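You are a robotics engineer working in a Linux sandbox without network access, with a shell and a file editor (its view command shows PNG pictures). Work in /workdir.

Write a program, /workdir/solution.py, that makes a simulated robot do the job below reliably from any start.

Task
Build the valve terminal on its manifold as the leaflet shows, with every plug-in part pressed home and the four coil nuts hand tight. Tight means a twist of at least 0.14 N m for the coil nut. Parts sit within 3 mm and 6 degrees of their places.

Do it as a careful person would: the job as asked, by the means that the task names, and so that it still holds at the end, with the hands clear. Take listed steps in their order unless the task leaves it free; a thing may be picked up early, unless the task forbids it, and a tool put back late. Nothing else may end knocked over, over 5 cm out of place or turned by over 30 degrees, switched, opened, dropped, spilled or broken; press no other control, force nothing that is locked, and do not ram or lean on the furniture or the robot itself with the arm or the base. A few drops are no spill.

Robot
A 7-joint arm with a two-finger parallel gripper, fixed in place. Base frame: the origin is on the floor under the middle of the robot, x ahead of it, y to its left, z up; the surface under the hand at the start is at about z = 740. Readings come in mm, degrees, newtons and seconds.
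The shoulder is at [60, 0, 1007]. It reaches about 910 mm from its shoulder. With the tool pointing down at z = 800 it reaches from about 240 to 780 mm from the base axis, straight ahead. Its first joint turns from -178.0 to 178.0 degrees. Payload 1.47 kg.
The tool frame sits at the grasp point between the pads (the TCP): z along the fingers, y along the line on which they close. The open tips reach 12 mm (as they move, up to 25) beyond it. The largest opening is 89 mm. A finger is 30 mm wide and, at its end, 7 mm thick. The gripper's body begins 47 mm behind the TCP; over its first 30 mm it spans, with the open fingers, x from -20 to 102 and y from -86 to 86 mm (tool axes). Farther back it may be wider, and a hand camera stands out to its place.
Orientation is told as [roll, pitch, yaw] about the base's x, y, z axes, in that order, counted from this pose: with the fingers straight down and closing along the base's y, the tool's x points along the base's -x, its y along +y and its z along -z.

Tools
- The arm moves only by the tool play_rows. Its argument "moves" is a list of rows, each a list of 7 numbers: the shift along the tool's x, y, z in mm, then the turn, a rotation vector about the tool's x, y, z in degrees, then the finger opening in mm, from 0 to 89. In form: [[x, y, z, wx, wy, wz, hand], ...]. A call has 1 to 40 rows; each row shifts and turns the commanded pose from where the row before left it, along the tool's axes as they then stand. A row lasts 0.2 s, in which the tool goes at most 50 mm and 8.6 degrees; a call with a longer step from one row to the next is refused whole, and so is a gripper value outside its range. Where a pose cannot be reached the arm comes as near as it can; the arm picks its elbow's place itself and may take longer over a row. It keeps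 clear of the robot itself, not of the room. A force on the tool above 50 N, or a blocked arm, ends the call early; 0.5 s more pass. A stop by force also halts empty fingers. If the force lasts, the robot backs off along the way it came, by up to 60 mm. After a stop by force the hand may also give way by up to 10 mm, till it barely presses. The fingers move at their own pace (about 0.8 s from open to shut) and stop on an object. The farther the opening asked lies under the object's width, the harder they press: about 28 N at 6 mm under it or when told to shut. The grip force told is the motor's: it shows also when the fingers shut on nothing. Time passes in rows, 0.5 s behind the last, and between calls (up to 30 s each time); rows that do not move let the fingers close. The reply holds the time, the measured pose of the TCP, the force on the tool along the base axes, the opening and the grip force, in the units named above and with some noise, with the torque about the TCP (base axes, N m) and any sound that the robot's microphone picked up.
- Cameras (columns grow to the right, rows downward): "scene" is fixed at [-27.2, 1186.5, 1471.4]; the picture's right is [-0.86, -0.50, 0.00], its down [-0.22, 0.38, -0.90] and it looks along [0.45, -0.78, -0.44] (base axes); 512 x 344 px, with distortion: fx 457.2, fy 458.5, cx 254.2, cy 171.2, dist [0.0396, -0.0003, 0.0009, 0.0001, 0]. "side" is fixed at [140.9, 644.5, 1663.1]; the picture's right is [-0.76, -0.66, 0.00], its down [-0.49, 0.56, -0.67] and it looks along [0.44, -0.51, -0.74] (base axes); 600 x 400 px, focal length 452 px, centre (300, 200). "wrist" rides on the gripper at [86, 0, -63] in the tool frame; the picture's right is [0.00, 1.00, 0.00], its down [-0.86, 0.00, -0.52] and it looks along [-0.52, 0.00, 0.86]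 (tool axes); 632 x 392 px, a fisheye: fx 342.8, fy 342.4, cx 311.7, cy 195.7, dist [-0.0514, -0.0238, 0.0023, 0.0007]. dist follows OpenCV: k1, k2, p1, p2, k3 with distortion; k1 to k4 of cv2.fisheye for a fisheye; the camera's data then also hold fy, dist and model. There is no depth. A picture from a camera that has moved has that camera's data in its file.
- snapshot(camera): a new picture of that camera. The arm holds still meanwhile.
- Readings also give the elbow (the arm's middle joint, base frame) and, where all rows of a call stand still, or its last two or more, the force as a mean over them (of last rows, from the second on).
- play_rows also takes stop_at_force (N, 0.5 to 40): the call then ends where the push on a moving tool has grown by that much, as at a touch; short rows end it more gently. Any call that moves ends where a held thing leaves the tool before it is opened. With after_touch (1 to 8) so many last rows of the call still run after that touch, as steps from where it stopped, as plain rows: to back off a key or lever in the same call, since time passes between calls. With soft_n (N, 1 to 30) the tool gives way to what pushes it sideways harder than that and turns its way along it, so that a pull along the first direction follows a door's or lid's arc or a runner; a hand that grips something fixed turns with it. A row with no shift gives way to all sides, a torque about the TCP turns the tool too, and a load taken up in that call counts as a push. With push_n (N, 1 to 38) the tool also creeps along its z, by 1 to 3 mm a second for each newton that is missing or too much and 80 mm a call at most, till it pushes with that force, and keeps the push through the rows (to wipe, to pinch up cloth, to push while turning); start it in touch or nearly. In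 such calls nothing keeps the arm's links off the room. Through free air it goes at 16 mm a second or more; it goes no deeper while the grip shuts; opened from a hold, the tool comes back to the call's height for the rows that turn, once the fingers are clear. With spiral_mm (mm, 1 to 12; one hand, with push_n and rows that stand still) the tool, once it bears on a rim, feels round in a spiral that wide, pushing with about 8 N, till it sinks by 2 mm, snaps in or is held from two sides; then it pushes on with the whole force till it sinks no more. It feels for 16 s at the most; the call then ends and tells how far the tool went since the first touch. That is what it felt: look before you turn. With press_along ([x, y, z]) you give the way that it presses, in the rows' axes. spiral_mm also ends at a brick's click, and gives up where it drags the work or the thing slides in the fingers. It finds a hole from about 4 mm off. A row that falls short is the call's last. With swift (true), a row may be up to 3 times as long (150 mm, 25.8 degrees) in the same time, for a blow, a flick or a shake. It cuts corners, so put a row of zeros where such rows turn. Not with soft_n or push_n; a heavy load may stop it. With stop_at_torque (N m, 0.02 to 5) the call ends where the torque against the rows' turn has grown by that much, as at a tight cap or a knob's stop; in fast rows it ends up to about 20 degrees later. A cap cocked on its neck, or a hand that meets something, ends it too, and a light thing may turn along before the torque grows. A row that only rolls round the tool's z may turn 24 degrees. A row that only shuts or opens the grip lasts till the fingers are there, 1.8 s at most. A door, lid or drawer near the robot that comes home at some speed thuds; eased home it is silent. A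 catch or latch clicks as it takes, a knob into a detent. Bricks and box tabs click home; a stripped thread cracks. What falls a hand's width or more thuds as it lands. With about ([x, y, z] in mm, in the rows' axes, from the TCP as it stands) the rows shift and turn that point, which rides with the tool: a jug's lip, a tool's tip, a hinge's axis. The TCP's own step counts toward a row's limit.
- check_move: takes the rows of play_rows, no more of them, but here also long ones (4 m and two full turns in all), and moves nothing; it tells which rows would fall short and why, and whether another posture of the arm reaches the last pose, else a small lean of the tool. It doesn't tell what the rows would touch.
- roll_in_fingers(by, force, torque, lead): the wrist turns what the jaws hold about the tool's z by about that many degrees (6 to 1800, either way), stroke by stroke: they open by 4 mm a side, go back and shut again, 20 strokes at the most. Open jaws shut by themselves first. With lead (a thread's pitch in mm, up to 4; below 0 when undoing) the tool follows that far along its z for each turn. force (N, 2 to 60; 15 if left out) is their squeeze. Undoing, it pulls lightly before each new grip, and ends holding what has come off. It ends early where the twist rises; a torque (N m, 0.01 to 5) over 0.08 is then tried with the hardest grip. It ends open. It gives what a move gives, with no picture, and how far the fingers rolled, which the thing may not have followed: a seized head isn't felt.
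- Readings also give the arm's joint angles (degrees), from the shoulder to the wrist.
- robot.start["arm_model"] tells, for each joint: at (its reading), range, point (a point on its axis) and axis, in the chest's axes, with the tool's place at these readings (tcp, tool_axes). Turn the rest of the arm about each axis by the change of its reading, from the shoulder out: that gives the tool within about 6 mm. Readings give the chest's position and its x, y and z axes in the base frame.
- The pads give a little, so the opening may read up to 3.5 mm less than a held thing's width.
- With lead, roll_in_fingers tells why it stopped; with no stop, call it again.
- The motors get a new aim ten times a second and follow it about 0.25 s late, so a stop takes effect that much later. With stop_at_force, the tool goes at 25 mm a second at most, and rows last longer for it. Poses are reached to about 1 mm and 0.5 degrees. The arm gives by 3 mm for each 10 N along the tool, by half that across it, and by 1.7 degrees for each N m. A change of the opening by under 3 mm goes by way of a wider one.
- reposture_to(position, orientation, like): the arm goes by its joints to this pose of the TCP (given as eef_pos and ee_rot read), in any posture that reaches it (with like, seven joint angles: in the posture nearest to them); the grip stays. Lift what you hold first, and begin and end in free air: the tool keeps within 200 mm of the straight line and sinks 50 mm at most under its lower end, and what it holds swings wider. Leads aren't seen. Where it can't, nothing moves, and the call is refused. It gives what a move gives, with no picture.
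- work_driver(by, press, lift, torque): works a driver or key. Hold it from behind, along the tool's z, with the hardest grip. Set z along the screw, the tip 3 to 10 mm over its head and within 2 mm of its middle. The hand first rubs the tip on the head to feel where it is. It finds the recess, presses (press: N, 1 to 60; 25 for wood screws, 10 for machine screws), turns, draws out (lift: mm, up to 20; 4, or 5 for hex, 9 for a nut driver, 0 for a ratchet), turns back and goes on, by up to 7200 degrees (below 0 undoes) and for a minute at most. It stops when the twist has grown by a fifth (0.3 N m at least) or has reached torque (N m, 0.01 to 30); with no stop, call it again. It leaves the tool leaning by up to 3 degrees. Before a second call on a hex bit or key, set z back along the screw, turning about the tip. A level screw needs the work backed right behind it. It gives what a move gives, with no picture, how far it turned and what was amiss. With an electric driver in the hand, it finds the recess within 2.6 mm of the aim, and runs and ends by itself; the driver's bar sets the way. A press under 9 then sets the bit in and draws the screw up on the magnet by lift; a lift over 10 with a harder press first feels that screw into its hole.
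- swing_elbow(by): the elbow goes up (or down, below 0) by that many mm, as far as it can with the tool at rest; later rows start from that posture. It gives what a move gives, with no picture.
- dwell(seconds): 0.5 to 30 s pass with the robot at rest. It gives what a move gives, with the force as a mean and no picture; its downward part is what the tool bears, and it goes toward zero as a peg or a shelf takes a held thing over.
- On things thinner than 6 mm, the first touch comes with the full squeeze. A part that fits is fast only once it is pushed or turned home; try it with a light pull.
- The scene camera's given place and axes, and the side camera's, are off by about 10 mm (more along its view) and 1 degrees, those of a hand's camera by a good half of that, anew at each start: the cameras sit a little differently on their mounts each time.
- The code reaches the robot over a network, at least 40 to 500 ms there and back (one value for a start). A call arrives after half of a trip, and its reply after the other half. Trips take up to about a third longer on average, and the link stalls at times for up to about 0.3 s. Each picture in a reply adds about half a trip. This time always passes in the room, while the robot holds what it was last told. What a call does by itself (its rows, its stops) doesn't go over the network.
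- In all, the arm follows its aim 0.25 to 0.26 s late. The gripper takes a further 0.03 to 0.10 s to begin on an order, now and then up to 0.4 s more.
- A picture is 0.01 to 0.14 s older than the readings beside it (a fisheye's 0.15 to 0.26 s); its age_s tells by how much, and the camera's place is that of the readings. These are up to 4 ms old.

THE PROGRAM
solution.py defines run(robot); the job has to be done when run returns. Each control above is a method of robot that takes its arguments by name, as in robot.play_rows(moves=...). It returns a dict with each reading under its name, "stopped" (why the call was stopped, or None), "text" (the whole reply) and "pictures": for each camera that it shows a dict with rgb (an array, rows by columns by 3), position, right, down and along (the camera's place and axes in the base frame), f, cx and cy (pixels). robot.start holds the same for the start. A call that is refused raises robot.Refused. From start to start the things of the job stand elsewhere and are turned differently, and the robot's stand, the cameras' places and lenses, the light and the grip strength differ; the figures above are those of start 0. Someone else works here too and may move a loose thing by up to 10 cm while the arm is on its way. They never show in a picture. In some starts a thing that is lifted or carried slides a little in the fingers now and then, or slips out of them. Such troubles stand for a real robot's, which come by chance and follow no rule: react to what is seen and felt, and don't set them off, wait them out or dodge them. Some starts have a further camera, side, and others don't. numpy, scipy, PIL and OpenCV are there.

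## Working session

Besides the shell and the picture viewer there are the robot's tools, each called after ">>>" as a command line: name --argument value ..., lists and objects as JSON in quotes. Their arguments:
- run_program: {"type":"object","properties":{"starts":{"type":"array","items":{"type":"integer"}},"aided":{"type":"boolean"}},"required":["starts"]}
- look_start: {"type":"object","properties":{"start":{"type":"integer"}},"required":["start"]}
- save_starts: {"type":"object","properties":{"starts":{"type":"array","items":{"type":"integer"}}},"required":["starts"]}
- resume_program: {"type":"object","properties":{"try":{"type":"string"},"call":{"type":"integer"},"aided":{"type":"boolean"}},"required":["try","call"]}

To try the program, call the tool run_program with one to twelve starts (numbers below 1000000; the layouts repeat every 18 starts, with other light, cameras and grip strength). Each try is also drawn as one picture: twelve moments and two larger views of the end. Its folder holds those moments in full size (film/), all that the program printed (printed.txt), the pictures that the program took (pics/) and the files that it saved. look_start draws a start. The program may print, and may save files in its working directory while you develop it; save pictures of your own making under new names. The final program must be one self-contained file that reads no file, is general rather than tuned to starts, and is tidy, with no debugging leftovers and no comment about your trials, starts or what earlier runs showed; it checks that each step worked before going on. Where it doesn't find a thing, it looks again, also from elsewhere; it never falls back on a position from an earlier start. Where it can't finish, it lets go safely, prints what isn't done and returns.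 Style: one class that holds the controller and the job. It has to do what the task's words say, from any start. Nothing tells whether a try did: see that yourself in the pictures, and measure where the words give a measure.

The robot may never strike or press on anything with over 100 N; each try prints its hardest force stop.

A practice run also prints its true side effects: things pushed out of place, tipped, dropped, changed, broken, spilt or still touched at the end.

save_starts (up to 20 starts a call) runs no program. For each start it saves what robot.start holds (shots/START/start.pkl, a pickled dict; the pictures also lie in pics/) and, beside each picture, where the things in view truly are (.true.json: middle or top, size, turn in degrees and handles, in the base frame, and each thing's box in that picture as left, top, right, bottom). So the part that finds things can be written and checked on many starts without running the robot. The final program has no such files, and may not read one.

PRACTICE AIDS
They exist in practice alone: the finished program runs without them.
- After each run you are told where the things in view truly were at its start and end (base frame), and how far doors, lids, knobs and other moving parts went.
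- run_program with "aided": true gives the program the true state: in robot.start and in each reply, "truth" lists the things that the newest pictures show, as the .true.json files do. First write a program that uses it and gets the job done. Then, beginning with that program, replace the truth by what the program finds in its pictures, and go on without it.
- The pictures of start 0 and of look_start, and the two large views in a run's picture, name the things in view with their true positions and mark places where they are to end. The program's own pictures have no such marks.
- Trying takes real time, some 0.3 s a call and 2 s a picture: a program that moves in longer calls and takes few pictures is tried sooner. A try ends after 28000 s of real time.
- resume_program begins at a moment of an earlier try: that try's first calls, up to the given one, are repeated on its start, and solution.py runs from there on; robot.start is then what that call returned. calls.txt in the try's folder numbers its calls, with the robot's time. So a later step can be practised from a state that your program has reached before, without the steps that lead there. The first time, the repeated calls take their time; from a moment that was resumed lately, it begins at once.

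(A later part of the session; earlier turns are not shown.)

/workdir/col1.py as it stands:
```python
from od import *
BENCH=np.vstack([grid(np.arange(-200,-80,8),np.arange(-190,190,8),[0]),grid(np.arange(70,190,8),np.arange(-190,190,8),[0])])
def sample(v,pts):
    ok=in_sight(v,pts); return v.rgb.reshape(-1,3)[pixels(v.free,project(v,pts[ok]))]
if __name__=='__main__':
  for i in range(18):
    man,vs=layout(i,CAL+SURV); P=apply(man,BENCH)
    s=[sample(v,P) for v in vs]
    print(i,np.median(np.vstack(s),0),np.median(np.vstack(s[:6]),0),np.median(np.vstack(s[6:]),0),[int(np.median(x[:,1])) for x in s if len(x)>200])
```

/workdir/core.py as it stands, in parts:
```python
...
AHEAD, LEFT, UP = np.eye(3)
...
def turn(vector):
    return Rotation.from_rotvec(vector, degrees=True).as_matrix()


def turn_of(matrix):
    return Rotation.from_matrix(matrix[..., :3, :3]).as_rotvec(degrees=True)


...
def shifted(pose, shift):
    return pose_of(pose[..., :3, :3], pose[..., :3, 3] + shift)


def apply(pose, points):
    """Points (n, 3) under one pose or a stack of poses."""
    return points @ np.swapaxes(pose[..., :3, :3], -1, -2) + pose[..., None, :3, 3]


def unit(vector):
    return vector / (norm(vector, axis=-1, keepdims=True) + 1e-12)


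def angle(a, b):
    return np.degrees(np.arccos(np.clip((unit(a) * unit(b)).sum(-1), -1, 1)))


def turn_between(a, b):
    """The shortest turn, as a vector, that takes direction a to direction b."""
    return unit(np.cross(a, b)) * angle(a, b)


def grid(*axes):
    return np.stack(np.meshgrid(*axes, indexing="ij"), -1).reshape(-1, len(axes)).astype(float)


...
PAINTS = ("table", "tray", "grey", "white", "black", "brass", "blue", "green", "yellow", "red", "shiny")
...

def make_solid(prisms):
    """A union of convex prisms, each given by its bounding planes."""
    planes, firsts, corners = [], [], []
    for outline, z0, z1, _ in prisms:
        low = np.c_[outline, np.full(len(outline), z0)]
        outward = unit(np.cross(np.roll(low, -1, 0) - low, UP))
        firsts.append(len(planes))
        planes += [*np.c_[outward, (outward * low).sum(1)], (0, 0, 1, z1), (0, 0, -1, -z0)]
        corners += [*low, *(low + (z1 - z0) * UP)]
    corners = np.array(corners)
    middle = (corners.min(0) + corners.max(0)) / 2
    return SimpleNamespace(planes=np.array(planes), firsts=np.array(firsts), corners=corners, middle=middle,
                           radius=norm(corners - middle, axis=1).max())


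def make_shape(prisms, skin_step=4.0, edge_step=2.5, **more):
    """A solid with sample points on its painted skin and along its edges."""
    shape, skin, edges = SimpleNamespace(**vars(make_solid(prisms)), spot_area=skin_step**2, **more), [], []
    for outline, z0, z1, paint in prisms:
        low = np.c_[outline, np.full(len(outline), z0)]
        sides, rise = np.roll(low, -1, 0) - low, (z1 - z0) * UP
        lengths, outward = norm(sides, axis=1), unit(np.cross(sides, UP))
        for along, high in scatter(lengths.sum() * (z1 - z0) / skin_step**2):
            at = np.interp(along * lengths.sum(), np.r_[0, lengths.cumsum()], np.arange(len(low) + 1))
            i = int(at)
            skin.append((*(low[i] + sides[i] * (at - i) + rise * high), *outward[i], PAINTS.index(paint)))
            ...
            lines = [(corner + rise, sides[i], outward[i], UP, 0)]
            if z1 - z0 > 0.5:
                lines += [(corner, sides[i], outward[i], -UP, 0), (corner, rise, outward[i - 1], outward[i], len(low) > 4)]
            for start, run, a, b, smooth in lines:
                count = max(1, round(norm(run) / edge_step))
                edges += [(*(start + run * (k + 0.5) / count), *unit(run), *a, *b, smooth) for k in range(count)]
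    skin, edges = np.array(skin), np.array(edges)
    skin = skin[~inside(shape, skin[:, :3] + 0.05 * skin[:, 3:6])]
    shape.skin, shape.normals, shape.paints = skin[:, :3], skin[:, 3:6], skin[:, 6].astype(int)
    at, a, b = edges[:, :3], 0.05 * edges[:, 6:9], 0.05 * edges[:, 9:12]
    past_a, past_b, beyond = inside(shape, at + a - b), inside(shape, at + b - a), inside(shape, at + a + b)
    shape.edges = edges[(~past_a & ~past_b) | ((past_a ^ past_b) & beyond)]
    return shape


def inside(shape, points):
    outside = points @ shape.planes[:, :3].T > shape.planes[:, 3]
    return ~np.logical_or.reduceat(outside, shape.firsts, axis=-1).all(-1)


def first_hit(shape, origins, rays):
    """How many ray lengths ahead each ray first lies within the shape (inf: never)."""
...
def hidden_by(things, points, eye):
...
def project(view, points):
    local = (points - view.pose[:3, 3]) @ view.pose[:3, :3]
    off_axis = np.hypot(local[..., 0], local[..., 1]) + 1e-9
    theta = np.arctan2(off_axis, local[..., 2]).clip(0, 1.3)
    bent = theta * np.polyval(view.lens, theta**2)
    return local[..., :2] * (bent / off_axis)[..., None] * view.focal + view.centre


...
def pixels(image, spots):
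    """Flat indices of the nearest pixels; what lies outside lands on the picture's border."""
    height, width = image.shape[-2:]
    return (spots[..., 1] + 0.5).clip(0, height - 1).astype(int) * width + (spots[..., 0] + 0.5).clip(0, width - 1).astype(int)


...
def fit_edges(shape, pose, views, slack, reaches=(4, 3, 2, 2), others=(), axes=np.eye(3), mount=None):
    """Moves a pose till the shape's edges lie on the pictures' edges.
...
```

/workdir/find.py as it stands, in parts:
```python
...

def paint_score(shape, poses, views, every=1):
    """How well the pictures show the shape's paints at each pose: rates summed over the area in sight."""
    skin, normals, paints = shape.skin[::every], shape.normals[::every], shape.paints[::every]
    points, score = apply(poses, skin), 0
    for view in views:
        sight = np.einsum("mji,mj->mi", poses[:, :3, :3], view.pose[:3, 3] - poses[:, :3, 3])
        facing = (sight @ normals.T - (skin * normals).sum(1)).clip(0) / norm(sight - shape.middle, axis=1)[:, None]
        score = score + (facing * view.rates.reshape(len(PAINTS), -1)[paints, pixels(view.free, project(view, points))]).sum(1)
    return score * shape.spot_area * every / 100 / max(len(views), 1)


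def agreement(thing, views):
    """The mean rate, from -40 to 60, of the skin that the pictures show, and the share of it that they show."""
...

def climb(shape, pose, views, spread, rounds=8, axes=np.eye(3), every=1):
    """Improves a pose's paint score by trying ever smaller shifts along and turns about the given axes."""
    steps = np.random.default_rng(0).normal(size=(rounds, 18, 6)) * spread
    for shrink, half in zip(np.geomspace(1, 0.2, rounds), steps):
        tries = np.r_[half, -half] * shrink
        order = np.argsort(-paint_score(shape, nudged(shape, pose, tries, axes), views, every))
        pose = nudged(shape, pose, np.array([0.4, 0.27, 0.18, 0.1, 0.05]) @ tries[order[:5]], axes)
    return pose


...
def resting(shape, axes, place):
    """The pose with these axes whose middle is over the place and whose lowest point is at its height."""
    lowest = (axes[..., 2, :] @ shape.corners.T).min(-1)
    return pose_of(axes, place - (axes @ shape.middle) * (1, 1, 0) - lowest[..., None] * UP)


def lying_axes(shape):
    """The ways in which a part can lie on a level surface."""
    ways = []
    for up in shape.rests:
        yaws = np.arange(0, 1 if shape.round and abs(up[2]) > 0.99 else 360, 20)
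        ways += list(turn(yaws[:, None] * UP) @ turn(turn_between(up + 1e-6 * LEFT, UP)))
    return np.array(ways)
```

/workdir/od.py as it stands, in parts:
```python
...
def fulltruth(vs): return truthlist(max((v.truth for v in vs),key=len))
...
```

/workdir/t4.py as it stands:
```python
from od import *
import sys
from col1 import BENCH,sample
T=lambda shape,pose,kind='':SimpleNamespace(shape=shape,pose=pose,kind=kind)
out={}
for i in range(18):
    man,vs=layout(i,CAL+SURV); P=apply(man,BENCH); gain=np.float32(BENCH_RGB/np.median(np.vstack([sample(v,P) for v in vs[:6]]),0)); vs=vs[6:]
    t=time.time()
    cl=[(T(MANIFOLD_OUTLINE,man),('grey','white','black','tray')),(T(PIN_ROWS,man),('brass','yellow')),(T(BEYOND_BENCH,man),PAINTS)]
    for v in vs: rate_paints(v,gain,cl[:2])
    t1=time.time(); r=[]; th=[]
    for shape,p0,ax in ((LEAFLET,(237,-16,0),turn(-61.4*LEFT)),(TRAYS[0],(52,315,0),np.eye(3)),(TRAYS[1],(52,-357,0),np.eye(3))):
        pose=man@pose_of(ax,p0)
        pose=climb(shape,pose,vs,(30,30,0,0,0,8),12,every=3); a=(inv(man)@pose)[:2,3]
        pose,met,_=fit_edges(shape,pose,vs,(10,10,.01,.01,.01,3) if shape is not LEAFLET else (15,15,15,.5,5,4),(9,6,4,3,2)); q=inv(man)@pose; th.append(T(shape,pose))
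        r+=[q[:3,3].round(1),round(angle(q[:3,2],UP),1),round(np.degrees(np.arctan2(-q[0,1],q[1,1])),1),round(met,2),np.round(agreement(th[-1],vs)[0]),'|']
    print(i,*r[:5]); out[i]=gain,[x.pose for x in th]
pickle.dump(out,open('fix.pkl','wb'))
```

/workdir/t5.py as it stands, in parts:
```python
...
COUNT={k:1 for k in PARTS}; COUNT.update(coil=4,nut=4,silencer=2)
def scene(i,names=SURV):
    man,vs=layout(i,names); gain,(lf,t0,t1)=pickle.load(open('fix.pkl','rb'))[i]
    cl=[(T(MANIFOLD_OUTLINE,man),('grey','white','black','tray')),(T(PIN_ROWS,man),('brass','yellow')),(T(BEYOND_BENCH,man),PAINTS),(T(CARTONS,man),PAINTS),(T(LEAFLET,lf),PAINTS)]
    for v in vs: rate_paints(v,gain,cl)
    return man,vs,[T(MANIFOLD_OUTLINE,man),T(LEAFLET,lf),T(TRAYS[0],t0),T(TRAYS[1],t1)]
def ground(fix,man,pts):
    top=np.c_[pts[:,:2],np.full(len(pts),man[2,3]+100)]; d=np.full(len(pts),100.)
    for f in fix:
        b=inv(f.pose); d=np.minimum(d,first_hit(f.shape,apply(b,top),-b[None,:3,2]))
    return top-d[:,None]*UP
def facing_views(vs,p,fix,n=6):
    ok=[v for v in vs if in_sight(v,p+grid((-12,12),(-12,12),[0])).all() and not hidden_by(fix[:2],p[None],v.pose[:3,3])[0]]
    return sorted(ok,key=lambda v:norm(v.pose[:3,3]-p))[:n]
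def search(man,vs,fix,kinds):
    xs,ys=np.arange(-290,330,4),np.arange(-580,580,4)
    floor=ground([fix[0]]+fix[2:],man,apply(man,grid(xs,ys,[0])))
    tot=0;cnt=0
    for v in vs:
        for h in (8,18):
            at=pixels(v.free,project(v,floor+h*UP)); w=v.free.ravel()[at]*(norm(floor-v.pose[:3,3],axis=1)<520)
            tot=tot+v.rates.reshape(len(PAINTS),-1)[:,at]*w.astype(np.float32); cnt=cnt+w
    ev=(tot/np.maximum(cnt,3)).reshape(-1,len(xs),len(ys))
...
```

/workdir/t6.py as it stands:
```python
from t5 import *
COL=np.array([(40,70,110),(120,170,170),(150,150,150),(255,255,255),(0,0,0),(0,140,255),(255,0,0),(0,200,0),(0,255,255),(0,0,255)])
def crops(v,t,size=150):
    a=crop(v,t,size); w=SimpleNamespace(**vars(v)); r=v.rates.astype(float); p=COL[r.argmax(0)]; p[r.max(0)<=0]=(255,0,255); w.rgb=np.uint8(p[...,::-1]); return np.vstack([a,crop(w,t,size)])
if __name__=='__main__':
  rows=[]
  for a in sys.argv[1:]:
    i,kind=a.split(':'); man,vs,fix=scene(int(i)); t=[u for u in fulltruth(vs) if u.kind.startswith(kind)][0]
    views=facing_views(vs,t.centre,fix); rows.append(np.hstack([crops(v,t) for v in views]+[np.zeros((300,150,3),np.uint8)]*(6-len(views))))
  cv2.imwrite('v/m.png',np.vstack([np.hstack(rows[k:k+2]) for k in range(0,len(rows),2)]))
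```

View /workdir/v/m.png

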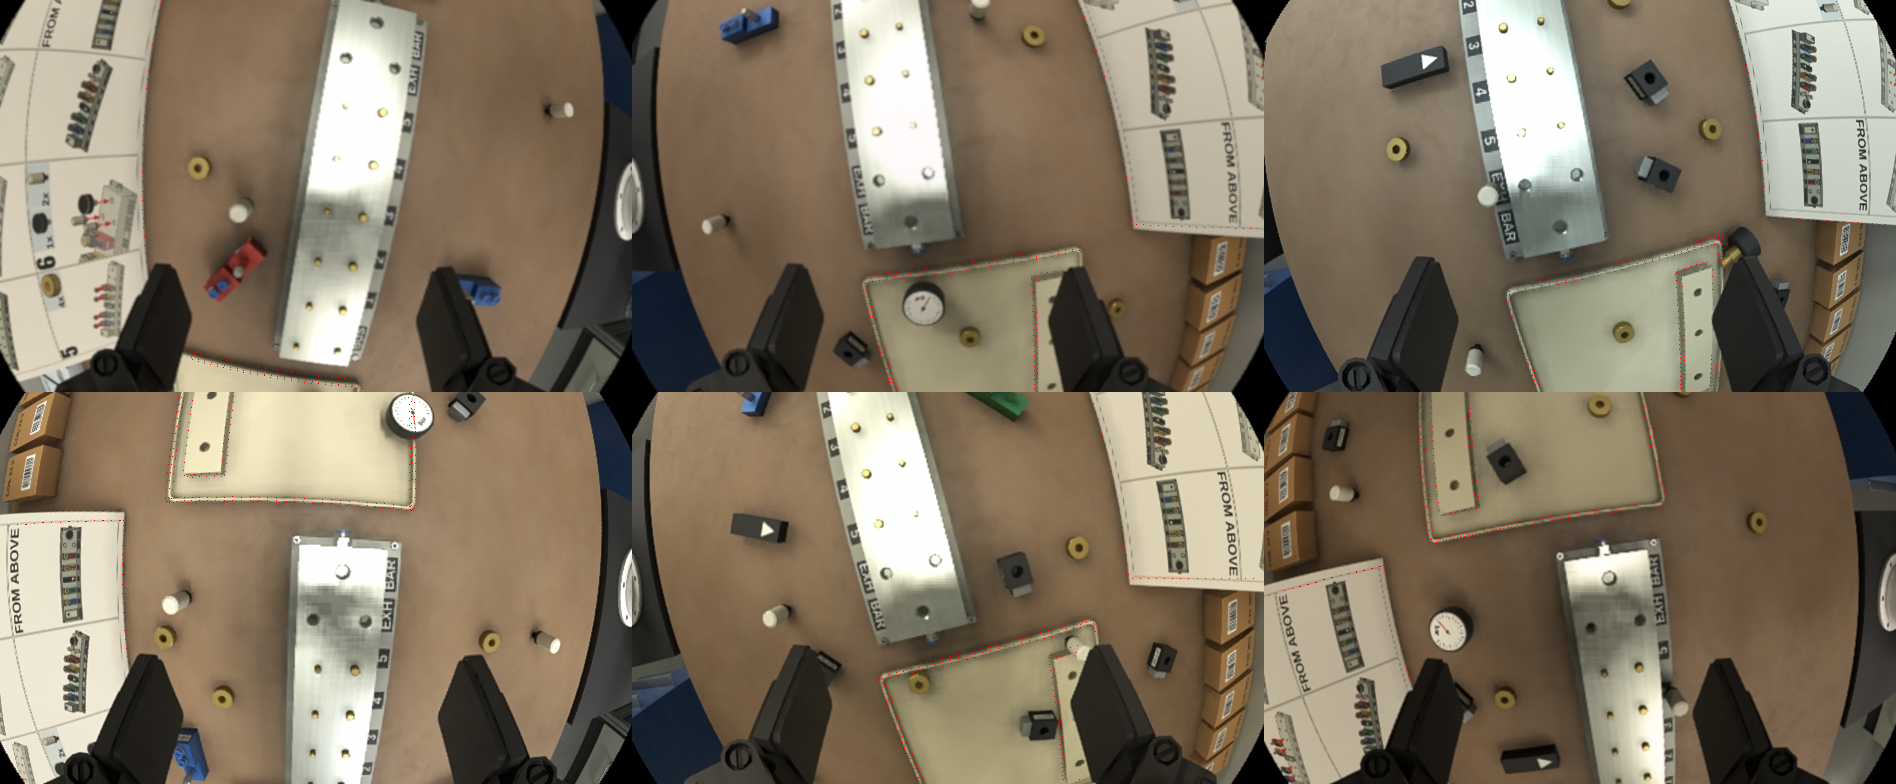

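```bash
cd /workdir; export OMP_NUM_THREADS=1; python3 - <<'E'
s=open('t4.py').read()
s=s.replace("(237,-16,0),turn(-61.4*LEFT)","(230,-12,5.7),turn(-60*LEFT)")
s=s.replace("pose,met,_=fit_edges(shape,pose,vs,(10,10,.01,.01,.01,3) if shape is not LEAFLET else (15,15,15,.5,5,4),(9,6,4,3,2))","pose,met,_=max((fit_edges(shape,shifted(pose,dy*LEFT),vs,(10,10,.01,.01,.01,3),(6,4,3,2)) for dy in (-10,0,10)),key=lambda r:r[1])")
s=s.replace("print(i,*r[:5])","print(i,r[0],*r[2:4],end=' | ')")
open('t4.py','w').write(s)
s=open('t5.py').read()
s=s.replace("(T(LEAFLET,lf),PAINTS)","(T(LEAFLET_OUTLINE,lf),PAINTS)").replace("[T(MANIFOLD_OUTLINE,man),T(LEAFLET,lf)","[T(MANIFOLD_OUTLINE,man),T(LEAFLET_OUTLINE,lf)")
a=s.index('def search'); 
s=s[:a]+'''LEVEL=(4,4,.01,.01,.01,8)
def settle(shape,pose,views,others,floor_of):
    up=max(shape.rests,key=lambda u:pose[2,:3]@u); axes=turn(turn_between(pose[:3,:3]@up,UP))@pose[:3,:3]
    if shape.round and abs(up[2])<.99:
        a=pose[:3,2]; want=unit(a*(1,1,0))*np.sqrt(1-up[2]**2)+up[2]*UP; axes=turn(turn_between(a,want))@pose[:3,:3]
    flat=resting(shape,axes,floor_of(apply(pose,shape.middle))[0])
    flat=climb(shape,flat,views,(1.5,1.5,0,0,0,4),5,every=2)
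    flat,met,_=fit_edges(shape,flat,views,LEVEL,(3,2,2),others)
    if len(views)<2: return flat,met
    free=climb(shape,flat,views,(2,2,2,7,7,4),8,every=2)
    free,met2,_=fit_edges(shape,free,views,(4,4,4,12,12,12),(3,3,2,2),others)
    return (free,met2) if met2>met+0.05 else (flat,met)
def search(man,vs,fix,kinds):
    xs,ys=np.arange(-290,330,4),np.arange(-580,580,4); fl=[fix[0]]+fix[2:]
    floor=ground(fl,man,apply(man,grid(xs,ys,[0])))
    floor[:,2]=cv2.erode(floor[:,2].reshape(len(xs),-1),np.ones((3,3))).ravel()
    floor_of=lambda p:np.c_[p[:,:2],[ground(fl,man,p+grid((-3,3),(-3,3),[0]))[:,2].min()]]
    spots=[(v,pixels(v.free,project(v,floor+h*UP)),norm(floor-v.pose[:3,3],axis=1)<520) for v in vs for h in (8,20)]
    cnt=np.maximum(sum(v.free.ravel()[at]*near for v,at,near in spots),3)
    found=[]
    for kind in kinds:
        shape=PARTS[kind]; own=np.flatnonzero(np.bincount(shape.paints,minlength=11)[:10]>0.1*len(shape.paints))
        e=sum(v.rates[own].max(0).ravel()[at]*np.float32(near) for v,at,near in spots)/cnt
        e=cv2.GaussianBlur(np.float32(e).reshape(len(xs),-1),(0,0),shape.radius/16).ravel()
        peaks=np.flatnonzero((e==cv2.dilate(e.reshape(len(xs),-1),np.ones((7,7))).ravel())&(e>-12))
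        axes=lying_axes(shape); cands=[]
        for k in peaks[np.argsort(-e[peaks])][:COUNT[kind]+12]:
            views=facing_views(vs,floor[k]+14*UP,fix)
            if len(views)<2: continue
            off=grid((-1,0,1),(-1,0,1),[0])*shape.radius/5
            poses=resting(shape,np.repeat(axes,9,0),floor[k]+np.tile(off,(len(axes),1)))
            sc=paint_score(shape,poses,views[:4],5).reshape(-1,9); best=sc.max(1)
            if best.max()<=0: continue
            for a in {0,*np.argsort(-best)[:4],best[:18].argmax()}:
                p=climb(shape,poses[a*9+sc[a].argmax()],views,(3,3,0,0,0,7),5,every=3)
                t=T(shape,p,kind); t.score=paint_score(shape,p[None],views)[0]*(1.1 if p[2,2]>.99 else 1); t.views=views; found.append(t)
    found.sort(key=lambda t:-t.score); out=[];rej=[]
    def meets(t,u): return inside(u.shape,apply(inv(u.pose)@t.pose,t.shape.middle+(t.shape.skin[::5]-t.shape.middle)*.7)).mean()>0.1
    for t in found:
        if any(meets(t,u) for u in out+rej): continue
        rivals=[u for u in found if u.score>0.8*t.score and meets(u,t)][:4] or [t]
        for u in rivals:
            u.pose,u.met=settle(u.shape,u.pose,t.views,fix[:1]+out,floor_of); u.sc=paint_score(u.shape,u.pose[None],t.views)[0]; u.val=u.sc*u.met
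        u=max(rivals,key=lambda u:u.val); u.ag=agreement(u,u.views)
        (out if sum(w.kind==u.kind for w in out)<COUNT[u.kind] else rej).append(u)
        if len(rej)>1: break
    return out,rej
if __name__=='__main__':
  R={}
  for i in map(int,sys.argv[1:]):
    man,vs,fix=scene(i); t0=time.time(); out,rej=search(man,vs,fix,PARTS); tr=fulltruth(vs); d=lambda t:(t.kind[:6],round(t.sc),round(t.ag[0]),round(100*t.met))
    print('==',i,len(out),round(time.time()-t0,1),'rej',[d(t) for t in rej if t.ag[0]>8],'weak',[d(t) for t in out if t.ag[0]<22 or t.met<.6])
    for t in out:
        c=apply(t.pose,t.shape.middle)[0]; cs=[u for u in tr if u.kind==t.kind]; tilt=angle(t.pose[:3,2],UP)
        if not cs:
            if tilt>1: print('  ',d(t),apply(inv(man),c)[0].round(),round(tilt))
            continue
        u=min(cs,key=lambda u:norm(u.centre-c)); dy=0 if t.shape.round else (np.degrees(np.arctan2(t.pose[1,0],t.pose[0,0]))-u.yaw+180)%360-180
        if norm((c-u.centre))>1.8 or abs(dy)>3 or abs(tilt-u.tilt)>4: print('  ',d(t),apply(inv(man),c)[0].round(),(c-u.centre).round(1),round(dy),round(tilt),u.tilt,len(t.views))
    pickle.dump([(t.kind,t.pose) for t in out],open(f'v/found{i}.pkl','wb'))
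'''
open('t5.py','w').write(s)
E
sed -i 's/(0,0,255)\])/(0,0,255),(255,0,255)])/' t6.py; python3 t4.py; echo; python3 t5.py 0 1 2 3 4 5 6 7 8 > a.txt & python3 t5.py 9 10 11 12 13 14 15 16 17 > b.txt; wait; cat a.txt b.txt | head -70
```

```text
0 [233.7 -16.3   5.7] -0.2 0.99 | 1 [223.9 -25.4   5.7] 2.7 0.97 | 2 [231.2 -18.6   5.7] -2.1 0.96 | 3 [241.4 -16.7   5.7] 1.7 0.96 | 4 [229.2 -10.4   5.7] 4.6 0.99 | 5 [228.6 -18.2   5.7] -0.2 0.98 | 6 [227.3  -1.2   5.7] -3.4 0.98 | 7 [208.2  -9.4   5.7] 3.7 0.96 | 8 [237.1  -6.1   5.7] -2.5 0.98 | 9 [233.  -22.2   5.7] 5.3 0.94 | 10 [222.2 -16.    5.7] -0.8 0.97 | 11 [204.2 -18.8   5.7] 2.4 0.95 | 12 [230.3 -15.8   5.7] 1.6 0.98 | 13 [218.2 -15.2   5.7] 2.8 0.89 | 14 [220.5  -6.7   5.7] 0.5 0.97 | 15 [209.9 -19.6   5.7] 6.3 0.94 | 16 [239.6 -12.2   5.7] 1.6 0.97 | 17 [231.4 -21.8   5.7] -0.8 0.98 | 
== 0 17 6.3 rej [('silenc', 31, 26, 75)] weak [('green ', 692, 34, 49), ('silenc', 117, 19, 49)]
   ('green ', 692, 34, 49) [ 86. 253.  32.] [ 0.4  0.  -0.6] -180 0 0 5
   ('gauge', 587, 41, 85) [ 179. -251.   18.] 85
   ('nut', 229, 52, 72) [ 169. -118.    5.] [ 0.5 -0.1 -1.7] 0 114 0 3
   ('silenc', 117, 19, 49) [ 94. 195.  15.] [144.9 330.4 -15. ] 0 90 0 5
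== 1 17 7.7 rej [('silenc', 244, 46, 81), ('silenc', 177, 27, 100)] weak [('nut', 201, 50, 56), ('nut', 199, 50, 56)]
   ('silenc', 226, 39, 100) [ 288. -310.    8.] [ 21.8  84.7 -15.5] 0 90 0 3
   ('nut', 201, 50, 56) [-101. -231.    8.] [ 1.1 -0.4  2.1] 0 80 0 4
   ('nut', 199, 50, 56) [ -42. -522.    4.] [ 0.2 -2.1 -1.4] 0 41 0 2
== 2 17 6.6 rej [('red va', 568, 28, 20), ('silenc', 73, 12, 23)] weak [('blue v', 673, 36, 39), ('nut', 147, 44, 59), ('nut', 147, 35, 48)]
   ('blue v', 673, 36, 39) [-165.  143.   28.] [-5.7 -4.6 -0.3] -1 0 0 5
   ('gauge', 427, 30, 71) [  86. -283.   19.] 59
   ('nut', 147, 44, 59) [-113. -433.    4.] [-0.6 -0.8 -2.2] 0 55 0 3
   ('nut', 147, 35, 48) [ -41. -378.    8.] [ 0.5 -2.7 -1.9] 0 36 0 4
   ('silenc', 123, 38, 88) [-148. -384.   21.] [ 0.1  0.1 -2.4] 0 1 0 3
== 3 17 4.9 rej [] weak [('nut', 199, 48, 54)]
   ('nut', 211, 48, 66) [-117. -538.    6.] [1.  0.3 0.2] 0 116 0 2
   ('nut', 199, 48, 54) [ 185. -286.   11.] [-3.   2.2  5.3] 0 90 0 3
== 4 17 6.3 rej [] weak [('nut', 202, 52, 41)]
   ('coil', 425, 47, 65) [-71. -72.  13.] [-2.9  0.9 -2.4] -1 0 19 6
   ('nut', 202, 52, 41) [  98. -164.    5.] [ 2.9 -0.1 -1.1] 0 34 0 5
   ('nut', 150, 36, 93) [ -54. -128.   11.] [-0.5 -1.1 -1.1] 0 173 0 6
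== 5 17 5.6 rej [('gauge', 444, 32, 69), ('gauge', 444, 32, 69)] weak [('nut', 183, 55, 53), ('nut', 197, 49, 54)]
   ('nut', 183, 55, 53) [  22. -506.    4.] [ 0.3 -1.4 -1.5] 0 55 0 4
   ('nut', 197, 49, 54) [-127. -387.    7.] [-1.4  0.1  1.1] 0 48 0 3
   ('nut', 149, 36, 92) [ -23. -210.    9.] [-0.5  0.7 -0.9] 0 156 24 4
== 6 14 4.1 rej [('gauge', 349, 27, 51), ('gauge', 213, 17, 100)] weak [('nut', 179, 53, 53), ('nut', 204, 52, 53), ('nut', 212, 52, 54)]
   ('nut', 179, 53, 53) [ 161. -158.    5.] [ 1.4  0.2 -1. ] 0 49 0 4
   ('nut', 204, 52, 53) [-218. -357.    4.] [-2.6  0.7 -1.8] 0 44 0 3
   ('nut', 212, 52, 54) [-163. -408.    6.] [-1.5 -0.6 -0. ] 0 46 0 2
== 7 17 5.7 rej [('bus mo', 14, 42, 27)] weak [('nut', 226, 51, 52), ('nut', 184, 44, 56), ('nut', 177, 47, 57)]
   ('nut', 212, 47, 72) [-209. -314.    5.] [-1.1  0.1  0. ] 0 115 0 4
   ('nut', 184, 44, 56) [ -42. -451.    4.] [ 0.4 -2.4 -5.6] 0 40 0 4
   ('nut', 177, 47, 57) [  34. -322.   10.] [ 0.3 -1.   0.9] 0 52 0 6
== 8 17 5.6 rej [('gauge', 488, 34, 67), ('coil', 473, 48, 79)] weak [('nut', 178, 53, 54)]
   ('nut', 221, 49, 74) [ 161. -497.    4.] [ 1.8 -1.  -2.3] 0 110 0 3
   ('nut', 178, 53, 54) [-146. -449.    7.] [-1.   0.2  0.6] 0 50 0 2
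   ('silenc', 95, 41, 87) [ 302. -249.   23.] [-0.2  0.5 -0.5] 0 4 0 2
== 9 17 5.1 rej [('silenc', 194, 31, 45)] weak [('nut', 177, 50, 50)]
   ('nut', 215, 48, 72) [ 228. -352.    4.] [ 0.6 -1.2 -1.2] 0 110 0 4
   ('nut', 177, 50, 50) [ -91. -369.    6.] [-0.6 -0.1  1.2] 0 52 0 4
== 10 17 6.5 rej [('silenc', 116, 24, 87), ('silenc', 199, 33, 36)] weak [('yellow', 432, 21, 83), ('silenc', 146, 23, 37), ('nut', 111, 45, 56)]
   ('silenc', 146, 23, 37) [ -49. -334.   13.] [-192.8 -191.   -10.8] 0 87 0 4
   ('nut', 111, 45, 56) [ -42. -586.   -2.] [-0.5 -3.8 -7.7] 0 38 0 2
== 11 17 7.3 rej [('nut', 84, 28, 52)] weak [('nut', 106, 26, 50), ('silenc', -38, -22, 49)]
   ('gauge', 466, 41, 76) [ -23. -240.   24.] 90
   ('nut', 106, 26, 50) [-101. -190.    7.] [-0.3  0.8  1.2] 0 50 0 6
   ('silenc', -38, -22, 49) [ -21. -196.   10.] [ 25.2 -62.1 -19.8] 0 92 0 4
== 12 17 5.0 rej [('silenc', 128, 31, 79)] weak [('red va', 593, 32, 38), ('nut', 183, 55, 57), ('silenc', 167, 26, 14)]
   ('red va', 593, 32, 38) [-75.   5.  28.] [-0.1  0.7 -3. ] 176 0 8 4
   ('gauge', 507, 34, 83) [-119. -179.   22.] 180
   ('nut', 221, 49, 68) [ 198. -435.    5.] [ 1.  -0.5 -0.3] 0 105 0 5
   ('nut', 183, 55, 57) [-146. -425.    6.] [-0.1  0.1  0.3] 0 53 0 2
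   ('silenc', 167, 26, 14) [195. 136.   9.] [ 12.2 233.4 -14.1] 0 79 0 2
== 13 17 5.0 rej [('silenc', 105, 27, 82), ('silenc', 77, 24, 61)] weak [('nut', 141, 32, 44), ('silenc', 128, 19, 28)]
   ('blue v', 880, 45, 79) [127. 254.  30.] [ 0.5 -0.  -2.1] 0 3 0 5
   ('nut', 211, 51, 60) [ 214. -292.   11.] [-3.4  2.2  4.9] 0 90 0 2
   ('nut', 141, 32, 44) [-118.  -79.   15.] [-0.7 -0.3  8.4] 0 11 0 6
   ('silenc', 210, 34, 67) [ 242. -396.    8.] [ 259.1 -161.5  -20.1] 0 90 0 4
   ('silenc', 128, 19, 28) [156.  79.   8.] [ -4.8 179.1 -16.1] 0 90 0 4
== 14 17 6.2 rej [('silenc', 151, 39, 84), ('silenc', 14, 11, 40)] weak [('nut', 193, 50, 44), ('silenc', 213, 34, 53)]
   ('nut', 205, 52, 73) [ 260. -303.    4.] [ 0.5  0.1 -2.2] 0 18 0 3
   ('nut', 193, 50, 44) [-197. -395.    5.] [-2.2 -0.3 -0.3] 0 47 0 3
   ('nut', 210, 49, 70) [  66. -420.    9.] [ 0.1 -0.6 -0.6] 0 22 0 4
   ('silenc', 213, 34, 53) [-235. -220.    8.] [-163.9  280.2  -15.8] 0 90 0 5
   ('silenc', 155, 42, 96) [ -70. -500.   22.] [ 0.3 -0.6 -1.7] 0 2 0 2
== 15 16 4.9 rej [('silenc', 146, 29, 41), ('gauge', 244, 19, 100)] weak [('nut', 191, 45, 56)]
   ('blanki', 615, 42, 86) [ 77. 479.   7.] [ 0.5  1.  -2.1] 1 1 0 4
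   ('coil', 554, 48, 72) [  37. -512.   10.] [ 0.9 -1.2 -2.3] -2 3 0 4
== 16 17 4.6 rej [] weak [('red va', 445, 24, 27), ('nut', 177, 54, 59), ('nut', 158, 45, 47), ('silenc', 80, 19, 75)]
```

```bash
cd /workdir; export OMP_NUM_THREADS=1; python3 - <<'E'
s=open('core.py').read()
s=s.replace('''    shape.skin, shape.normals, shape.paints = skin[:, :3], skin[:, 3:6], skin[:, 6].astype(int)
''','''    shape.skin, shape.paints = skin[:, :3], skin[:, 6].astype(int)
    shape.shows = (SIGHTS @ skin[:, 3:6].T).clip(0) * skin_step**2  # the area that each skin point shows to each sight
    if len(skin) < 1000 and skin_step < 5:
        shape.shows *= [first_hit(shape, skin[:, :3] + 0.1 * skin[:, 3:6], sight[None]) == np.inf for sight in SIGHTS]
''').replace("**vars(make_solid(prisms)), spot_area=skin_step**2, **more","**vars(make_solid(prisms)), **more")
s=s.replace('''def make_solid(''','''SIGHTS = np.array([turn(360 * around * UP) @ (np.sqrt(high * (1 - high)) * 2, 0, 2 * high - 1)
                   for around, high in zip(np.arange(600) * 0.618034, np.linspace(0, 1, 600))])  # all directions


def make_solid(''')
s=s.replace("if len(skin) < 1000 and skin_step < 5:","if skin_step < 5:")
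open('core.py','w').write(s)
s=open('find.py').read()
a=s.index('def paint_score'); b=s.index('def climb')
s=s[:a]+'''def skin_rates(shape, poses, view, every=1):
    """For each pose and skin point: the rate of its paint at its pixel, and the area that it shows."""
    sight = np.einsum("mji,mj->mi", poses[:, :3, :3], view.pose[:3, 3] - poses[:, :3, 3]) - shape.middle
    spots = pixels(view.free, project(view, apply(poses, shape.skin[::every])))
    return view.rates.reshape(len(PAINTS), -1)[shape.paints[::every], spots], shape.shows[(sight @ SIGHTS.T).argmax(1), ::every]


def paint_score(shape, poses, views, every=1):
    """How much of the shape's skin, less what speaks against it, the pictures show at each pose."""
    return sum(np.multiply(*skin_rates(shape, poses, view, every)).sum(1) for view in views) * every / 100 / len(views)


def agreement(thing, views, others=()):
    """The mean rate of a thing's skin and the share of it in sight; what other things explain is left out."""
    total = shown = whole = 1e-9
    for view in views:
        (rates,), (areas,) = skin_rates(thing.shape, thing.pose[None], view)
        eye = view.pose[:3, 3]
        rates = rates * ~hidden_by(others, eye + 2 * (apply(thing.pose, thing.shape.skin) - eye), eye)
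        total, shown, whole = total + areas @ rates, shown + areas @ (rates != 0), whole + areas.sum()
    return total / shown, shown / whole


'''+s[b:]
open('find.py','w').write(s)
s=open('t5.py').read()
a=s.index("            for a in {0,"); b=s.index("if __name__")
s=s[:a]+'''            picks=[best[:18].argmax() if not shape.round else 0]
            for a in np.argsort(-best):
                if len(picks)<4 and best[a]>0.6*best.max() and all(unlike(shape,axes[a],axes[b]) for b in picks): picks.append(a)
            for a in picks:
                p=climb(shape,poses[a*9+sc[a].argmax()],views,(4,4,0,0,0,7),7,every=3)
                t=T(shape,p,kind); t.score=paint_score(shape,p[None],views)[0]*(1.15 if p[2,2]>.99 else 1); t.views=views; found.append(t)
    found.sort(key=lambda t:-t.score); out=[]
    def meets(t,u): return inside(u.shape,apply(inv(u.pose)@t.pose,t.shape.middle+(t.shape.skin[::5]-t.shape.middle)*.7)).mean()>0.1
    for t in found:
        if any(meets(t,u) for u in out): continue
        ag=agreement(t,t.views,out)
        if ag[0]<12 or ag[1]<0.3: continue
        rivals=[u for u in found if u.score>0.75*t.score and meets(u,t) and not hasattr(u,'met')][:5]
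        if not rivals: continue
        for u in rivals:
            u.pose,u.met=settle(u.shape,u.pose,t.views,fix[:1]+out,floor_of); u.sc=paint_score(u.shape,u.pose[None],t.views)[0]; u.val=u.sc*u.met*(1.3 if u.pose[2,2]>.9 else 1)
        u=max(rivals,key=lambda u:u.val); u.ag=agreement(u,u.views,out)
        if u.met>0.5 and u.ag[0]>12: out.append(u)
    out.sort(key=lambda u:-u.val*u.ag[1]); keep=[];rej=[]
    for u in out: (keep if sum(w.kind==u.kind for w in keep)<COUNT[u.kind] else rej).append(u)
    return keep,rej
def unlike(shape,a,b): return angle(a[:,2],b[:,2])>50 or not shape.round and angle(a[:,0],b[:,0])>50
'''+s[b:]
open('t5.py','w').write(s)
E
time python3 -c "import od"; python3 t5.py 0 1 2 3 4 5 6 7 8 > a.txt & python3 t5.py 9 10 11 12 13 14 15 16 17 > b.txt; wait; cat a.txt b.txt | head -70
```

```text
== 0 16 4.1 rej [] weak []
   ('gauge', 647, 48, 85) [ 179. -251.   18.] 85
== 1 17 5.2 rej [] weak [('nut', 204, 45, 56), ('nut', 205, 50, 54)]
   ('gauge', 582, 41, 80) [ 267. -310.   21.] 1
   ('nut', 221, 48, 66) [-102. -231.    6.] [-0.3  0.3  0.2] 0 115 0 4
   ('nut', 205, 50, 54) [ -41. -522.    5.] [ 0.4 -1.7 -0.5] 0 42 0 2
== 2 16 8.1 rej [] weak [('nut', 179, 41, 55)]
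   ('gauge', 532, 37, 72) [  86. -283.   19.] 59
   ('nut', 167, 39, 82) [ -41. -377.    9.] [ 0.3 -2.1 -1.3] 0 160 0 4
   ('nut', 179, 41, 55) [-113. -433.    6.] [-0.1 -0.3 -0.3] 0 70 0 3
== 3 17 3.7 rej [] weak [('nut', 218, 47, 56)]
   ('nut', 222, 48, 63) [-117. -538.    6.] [0.8 0.2 0. ] 0 115 0 2
   ('nut', 218, 47, 56) [ 187. -288.    6.] [-0.5  0.1  0.6] 0 112 0 3
   ('silenc', 92, 26, 76) [ -57. -301.   26.] [-0.6 -0.1 -2.1] 0 1 0 6
== 4 17 4.8 rej [] weak [('nut', 140, 35, 57)]
   ('coil', 450, 47, 65) [-71. -72.  13.] [-2.9  0.9 -2.4] -1 0 19 6
   ('nut', 238, 51, 64) [  96. -164.    5.] [ 0.6  0.  -0.7] 0 114 0 5
   ('nut', 140, 35, 57) [ -54. -128.   10.] [-0.3 -1.1 -1.2] 0 56 0 6
== 5 17 3.7 rej [] weak [('nut', 200, 47, 53)]
   ('nut', 228, 49, 68) [  21. -505.    4.] [-0.3 -0.6 -1.2] 0 117 0 4
   ('nut', 151, 35, 93) [ -23. -210.    9.] [-0.5  0.7 -1. ] 0 156 24 4
   ('nut', 200, 47, 53) [-127. -387.    6.] [-1.5  0.   0.9] 0 47 0 3
== 6 15 3.1 rej [] weak [('nut', 218, 50, 51), ('nut', 191, 54, 57)]
   ('nut', 223, 48, 69) [-216. -358.    6.] [-0.4  0.   0.2] 0 117 0 3
   ('nut', 218, 50, 51) [-163. -408.    5.] [-2.1 -0.8 -0.6] 0 42 0 2
   ('nut', 191, 54, 57) [ 161. -158.    5.] [ 1.   0.4 -0.9] 0 51 0 4
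== 7 17 4.5 rej [] weak [('nut', 192, 52, 56), ('nut', 189, 47, 56)]
   ('nut', 222, 48, 72) [-209. -314.    6.] [-1.   0.1  0.2] 0 115 0 4
   ('nut', 184, 41, 64) [ -42. -450.    6.] [-0.4 -1.6 -3.7] 0 127 0 4
   ('nut', 192, 52, 56) [145. -73.   4.] [ 1.5  0.6 -1.7] 0 53 0 3
   ('nut', 189, 47, 56) [  34. -322.   11.] [ 0.3 -0.9  1.2] 0 51 0 6
== 8 17 3.6 rej [] weak [('nut', 188, 52, 56)]
   ('nut', 222, 47, 71) [ 161. -497.    4.] [ 1.5 -0.9 -1.9] 0 110 0 3
   ('nut', 220, 48, 69) [-149. -121.    6.] [-0.3  0.  -0.2] 0 114 0 6
   ('nut', 188, 52, 56) [-146. -449.    5.] [-1.2  0.2 -0.7] 0 50 0 2
   ('silenc', 84, 41, 86) [ 302. -249.   23.] [-0.1  0.6 -0.6] 0 4 0 2
== 9 17 3.6 rej [] weak [('nut', 194, 50, 53)]
   ('nut', 210, 52, 64) [ 227. -351.    4.] [-0.1 -0.6 -1.5] 0 29 0 4
   ('nut', 194, 50, 53) [ -91. -369.    6.] [-0.6 -0.2  0.6] 0 52 0 4
== 10 17 5.0 rej [] weak [('silenc', 110, 21, 82)]
== 11 16 8.3 rej [] weak [('nut', 111, 26, 52)]
   ('gauge', 513, 43, 77) [ -23. -240.   21.] 90
   ('nut', 111, 26, 52) [-101. -190.    6.] [-0.4  0.8  0.9] 0 51 0 6
== 12 17 3.1 rej [] weak [('nut', 192, 55, 56)]
   ('gauge', 556, 39, 83) [-119. -179.   22.] 180
   ('nut', 236, 51, 70) [ 227. -293.    5.] [ 1.2  0.2 -0.6] 0 108 0 3
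   ('nut', 192, 55, 56) [-146. -425.    6.] [-0.1  0.2  0.4] 0 52 0 2
== 13 17 3.6 rej [] weak []
   ('blue v', 851, 44, 79) [127. 254.  30.] [ 0.5 -0.  -2.1] 0 3 0 5
   ('blanki', 639, 40, 85) [ 10. 533.   9.] [ 1.3  0.5 -1. ] -1 4 0 4
   ('coil', 458, 48, 86) [ -31. -381.   15.] [ 0.4 -0.3 -2.1] 0 3 0 4
   ('nut', 224, 49, 61) [-117.  -79.    5.] [-0.1 -0.2 -0.9] 0 115 0 6
   ('nut', 222, 51, 61) [ 214. -292.   11.] [-3.4  2.1  4.9] 0 90 0 2
== 14 17 4.5 rej [] weak [('nut', 204, 49, 51)]
   ('nut', 204, 49, 51) [-197. -395.    5.] [-2.8 -0.4 -0.7] 0 43 0 3
== 15 16 3.8 rej [] weak []
   ('blanki', 650, 41, 86) [ 77. 479.   7.] [ 0.5  1.  -2.1] 1 1 0 4
   ('coil', 573, 49, 71) [  37. -512.   10.] [ 0.8 -1.1 -2.2] -2 3 0 4
== 16 15 3.6 rej [] weak [('silenc', 82, 21, 84)]
   ('gauge', 554, 38, 77) [  86. -356.   19.] 59
   ('nut', 182, 54, 60) [-125. -439.    5.] [-0.4 -0.4 -1.3] 0 57 0 3
== 17 16 3.9 rej [] weak [('nut', 124, 38, 54)]
   ('nut', 212, 46, 70) [-167. -208.    5.] [-0.1 -0.  -0.6] 0 114 0 6
   ('nut', 124, 38, 54) [ -20. -341.    8.] [-0.9 -1.1 -1.6] 0 44 0 5
real	0m1.946s
user	0m1.897s
sys	0m0.048s
```

```bash
cd /workdir; export OMP_NUM_THREADS=1; cat > t8.py <<'E'
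from t5 import *
man,vs,fix=scene(3)
for t in fulltruth(vs):
    if t.kind!='nut': continue
    views=facing_views(vs,t.centre,fix); fo=lambda p:np.c_[p[:,:2],[t.pose[2,3]]]
    print(paint_score(t.shape,t.pose[None],views),fit_edges(t.shape,t.pose,views,LEVEL,(3,2,2))[1])
    ax=lying_axes(t.shape); P=resting(t.shape,ax,t.pose[:3,3]); print(paint_score(t.shape,P,views).round(),paint_score(t.shape,P,views,5).round())
    p,m=settle(t.shape,t.pose,views,[],fo); print(m,angle(p[:3,2],UP))
print(len(t.shape.skin),t.shape.shows.sum(1)[[0,100,300,500,599]])
E
python3 t8.py
```

```text
[216.71] 0.6852367688022284
[220. 182. 180. 169. 164. 162. 166. 168. 166. 179. 179. 180. 174. 173. 171. 172. 172. 172. 180.] [212. 192. 186. 181. 171. 163. 166. 165. 161. 175. 175. 174. 181. 182. 177. 175. 180. 177. 184.]
0.6564245810055865 0.00013868763862649307
[219.95] 0.6533333333333333
[225. 183. 177. 155. 142. 149. 161. 170. 171. 174. 173. 166. 147. 138. 150. 158. 169. 169. 172.] [233. 193. 188. 168. 150. 149. 160. 166. 175. 185. 186. 171. 150. 138. 141. 137. 150. 158. 170.]
0.6421404682274248 0.0001291006259609672
[229.47] 0.8823529411764706
[231. 137. 172. 181. 191. 194. 188. 186. 182. 137. 151. 176. 172. 187. 191. 183. 188. 175. 149.] [247. 142. 173. 176. 194. 204. 213. 193. 177. 137. 149. 169. 163. 183. 194. 196. 204. 189. 157.]
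0.4666666666666667 18.194517130165753
[228.42] 0.7457627118644068
[233. 187. 179. 178. 156. 164. 167. 182. 183. 181. 190. 187. 170. 151. 150. 158. 178. 184. 182.] [247. 199. 187. 183. 161. 174. 165. 184. 188. 187. 204. 195. 173. 147. 148. 164. 172. 172. 178.]
0.4388888888888889 18.63642051726382
397 [200.   593.62 674.63 602.   193.75]
```

```bash
cd /workdir; export OMP_NUM_THREADS=1; python3 - <<'E'
s=open('t5.py').read()
s=s.replace("    if len(views)<2: return flat,met\n","""    under=floor_of(apply(flat,shape.middle+(shape.corners-shape.middle)*1.15),0)[:,2]
    if len(views)<2 or np.ptp(under)<2: return flat,met
""").replace("return (free,met2) if met2>met+0.05 else","return (free,met2) if met2>met+0.05 and norm(turn_of(free@inv(flat)))<35 else")
s=s.replace("floor_of=lambda p:np.c_[p[:,:2],[ground(fl,man,p+grid((-3,3),(-3,3),[0]))[:,2].min()]]","floor_of=lambda p,e=1:np.c_[p[:,:2],[ground(fl,man,p+grid((-3,3),(-3,3),[0]))[:,2].min()]] if e else ground(fl,man,p)")
s=s.replace("    for t in out:\n        c=","""    for u in tr:
        if not any(t.kind==u.kind and norm(apply(t.pose,t.shape.middle)[0]-u.centre)<10 for t in out):
            v=facing_views(vs,u.centre,fix); print('  MISS',u.kind,apply(inv(man),u.centre)[0].round(),u.tilt,len(v),np.round(agreement(u,v),1) if v else '')
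    for t in out:
        c=""")
open('t5.py','w').write(s)
E
python3 t5.py 0 1 2 3 4 5 6 7 8 > a.txt & python3 t5.py 9 10 11 12 13 14 15 16 17 > b.txt; wait; cat a.txt b.txt | head -70
```

```text
== 0 16 3.0 rej [] weak []
  MISS silencer [ -51. -135.   30.] 0 5 [26.1  0.4]
   ('gauge', 647, 48, 85) [ 179. -251.   18.] 85
== 1 14 4.2 rej [] weak [('nut', 204, 45, 56)]
  MISS blue valve [ 32. 269.  31.] 0 5 [39.3  0.9]
  MISS nut [-102. -231.    6.] 0 5 [47.  1.]
  MISS nut [ -42. -520.    6.] 0 2 [51.2  1. ]
== 2 14 3.1 rej [] weak []
  MISS blue valve [-159.  148.   28.] 0 5 [39.   0.9]
  MISS nut [ -42. -375.   10.] 0 4 [39.  1.]
  MISS nut [-113. -432.    6.] 0 3 [43.5  1. ]
   ('gauge', 532, 37, 72) [  86. -283.   19.] 59
== 3 17 2.9 rej [] weak [('nut', 207, 49, 57), ('nut', 209, 49, 52)]
   ('nut', 207, 49, 57) [-117. -534.   11.] [1.1 4.1 5.3] 0 90 0 2
   ('nut', 209, 49, 52) [ 185. -286.   11.] [-3.1  2.1  5.3] 0 90 0 3
   ('silenc', 92, 26, 76) [ -57. -301.   26.] [-0.6 -0.1 -2.1] 0 1 0 6
== 4 17 4.0 rej [] weak [('nut', 208, 49, 58), ('nut', 119, 34, 51)]
   ('coil', 450, 47, 65) [-71. -72.  13.] [-2.9  0.9 -2.4] -1 0 19 6
   ('nut', 208, 49, 58) [  92. -163.   11.] [-3.5  0.8  5.4] 0 90 0 5
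   ('nut', 119, 34, 51) [ -52. -125.   11.] [ 1.5  1.8 -0.6] 0 90 0 6
== 5 16 3.1 rej [] weak [('nut', 195, 48, 55), ('nut', 160, 37, 55)]
  MISS nut [-126. -387.    5.] 0 3 [50.8  1. ]
   ('nut', 195, 48, 55) [  20. -501.   11.] [-1.   3.6  5.6] 0 90 0 4
   ('nut', 160, 37, 55) [ -23. -211.    9.] [-0.6 -0.  -0.3] 0 121 24 4
== 6 13 2.6 rej [] weak [('nut', 209, 52, 52)]
  MISS nut [ 160. -158.    6.] 0 4 [52.1  1. ]
  MISS nut [-161. -407.    6.] 0 2 [52.2  1. ]
  MISS silencer [ 133. -249.   28.] 0 3 [13.2  1. ]
  MISS silencer [-143. -146.   24.] 0 5 [12.8  1. ]
   ('nut', 209, 52, 52) [-214. -358.   11.] [1.6 0.1 5.3] 0 90 0 3
== 7 16 4.1 rej [] weak [('nut', 198, 48, 57), ('nut', 154, 44, 50), ('nut', 131, 40, 56)]
  MISS nut [143. -74.   5.] 0 4 [49.  1.]
   ('nut', 198, 48, 57) [-206. -315.   11.] [ 2.5 -1.1  5.8] 0 90 0 4
   ('nut', 154, 44, 50) [ -41. -446.   15.] [0.8 2.5 5.7] 0 90 0 4
   ('nut', 131, 40, 56) [  33. -318.   15.] [-0.7  3.1  5.8] 0 90 0 6
== 8 17 3.2 rej [] weak [('nut', 183, 47, 57), ('nut', 184, 46, 51)]
   ('nut', 206, 48, 63) [ 156. -493.   11.] [-2.9  2.3  5.3] 0 90 0 3
   ('nut', 183, 47, 57) [-142. -446.   11.] [3.  3.2 5.3] 0 90 0 2
   ('nut', 184, 46, 51) [-146. -121.   11.] [3.4 0.3 5.3] 0 90 0 6
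   ('silenc', 85, 37, 79) [ 300. -249.   24.] [-1.8  0.7 -0.1] 0 0 0 2
== 9 16 2.8 rej [] weak []
  MISS nut [ -90. -369.    5.] 0 5 [51.9  0.9]
   ('nut', 196, 45, 61) [ 223. -349.   11.] [-4.   1.6  5.8] 0 90 0 4
== 10 17 4.0 rej [] weak [('silenc', 110, 21, 82)]
== 11 15 3.6 rej [] weak []
  MISS nut [-101. -191.    5.] 0 6 [25.7  1. ]
  MISS silencer [ -46. -134.   29.] 0 5 [37.6  0.2]
   ('gauge', 513, 43, 77) [ -23. -240.   21.] 90
== 12 17 2.7 rej [] weak [('nut', 211, 48, 58)]
   ('gauge', 556, 39, 83) [-119. -179.   22.] 180
   ('nut', 211, 48, 58) [ 223. -290.   11.] [-3.6  2.6  5.5] 0 90 0 3
   ('nut', 177, 46, 62) [-143. -421.   11.] [3.  3.7 5.5] 0 90 0 2
== 13 16 3.0 rej [] weak []
  MISS nut [-117.  -79.    6.] 0 6 [49.6  1. ]
   ('nut', 222, 51, 61) [ 214. -292.   11.] [-3.4  2.1  4.9] 0 90 0 2
== 14 16 4.1 rej [] weak []
  MISS nut [-195. -395.    6.] 0 3 [49.3  1. ]
== 15 16 3.1 rej [] weak []
  MISS nut [-164. -522.    6.] 0 1 [48.8  1. ]
== 16 15 3.1 rej [] weak [('nut', 166, 46, 57), ('silenc', 86, 19, 76)]
  MISS blue valve [-243.  208.   28.] 0 3 [45.4  0.9]
  MISS red valve [-25. 378.  32.] 0 4 [46.2  0.9]
   ('gauge', 554, 38, 77) [  86. -356.   19.] 59
   ('nut', 166, 46, 57) [-123. -436.   11.] [1.5 3.5 5.2] 0 90 0 3
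== 17 14 3.3 rej [] weak []
  MISS blue valve [ 20. 302.  32.] 0 5 [34.7  0.9]
  MISS nut [-167. -208.    6.] 0 6 [47.7  1. ]
  MISS nut [ -19. -340.   10.] 0 5 [41.   0.8]
```

```bash
cd /workdir; export OMP_NUM_THREADS=1; cat > t8.py <<'E'
from t5 import *
from t6 import crops
rows=[]
for i,k,n in ((3,'nut',2),(3,'nut',3),(2,'blue valve',0),(16,'red valve',0)):
    man,vs,fix=scene(i); t=[t for t in fulltruth(vs) if t.kind==k][n]
    views=facing_views(vs,t.centre,fix)
    p=climb(t.shape,t.pose,views,(4,4,0,0,0,7),8); q,m,_=fit_edges(t.shape,p,views,LEVEL,(3,2,2)); r,m2,_=fit_edges(t.shape,t.pose,views,LEVEL,(3,2,2))
    print(paint_score(t.shape,np.array([t.pose,p]),views),(p-t.pose)[:3,3],(q-t.pose)[:3,3],m,(r-t.pose)[:3,3],m2)
    rows.append(np.hstack([crops(v,T(t.shape,p,k),230) for v in views[:4]]+[np.zeros((460,230,3),np.uint8)]*(4-len(views[:4]))))
cv2.imwrite('v/m.png',np.vstack([np.hstack(rows[k:k+2]) for k in range(0,len(rows),2)]))
E
python3 t8.py
```

```text
[229.47 227.58] [ 0.57 -0.35  0.  ] [ 0.43  0.56 -0.  ] 0.8739495798319328 [ 0.45  0.57 -0.  ] 0.8823529411764706
[228.42 242.81] [0.88 0.23 0.  ] [ 0.13  0.78 -0.  ] 0.7528089887640449 [ 0.12  0.74 -0.  ] 0.7457627118644068
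[659.99 687.43] [-1.67 -0.35  0.  ] [-0.03  0.22 -0.  ] 0.8069022185702547 [-0.03  0.22 -0.  ] 0.80936729663106
[834.34 897.52] [0.69 0.92 0.  ] [ 0.03  0.14 -0.  ] 0.8676470588235294 [ 0.03  0.13 -0.  ] 0.8666666666666667
```

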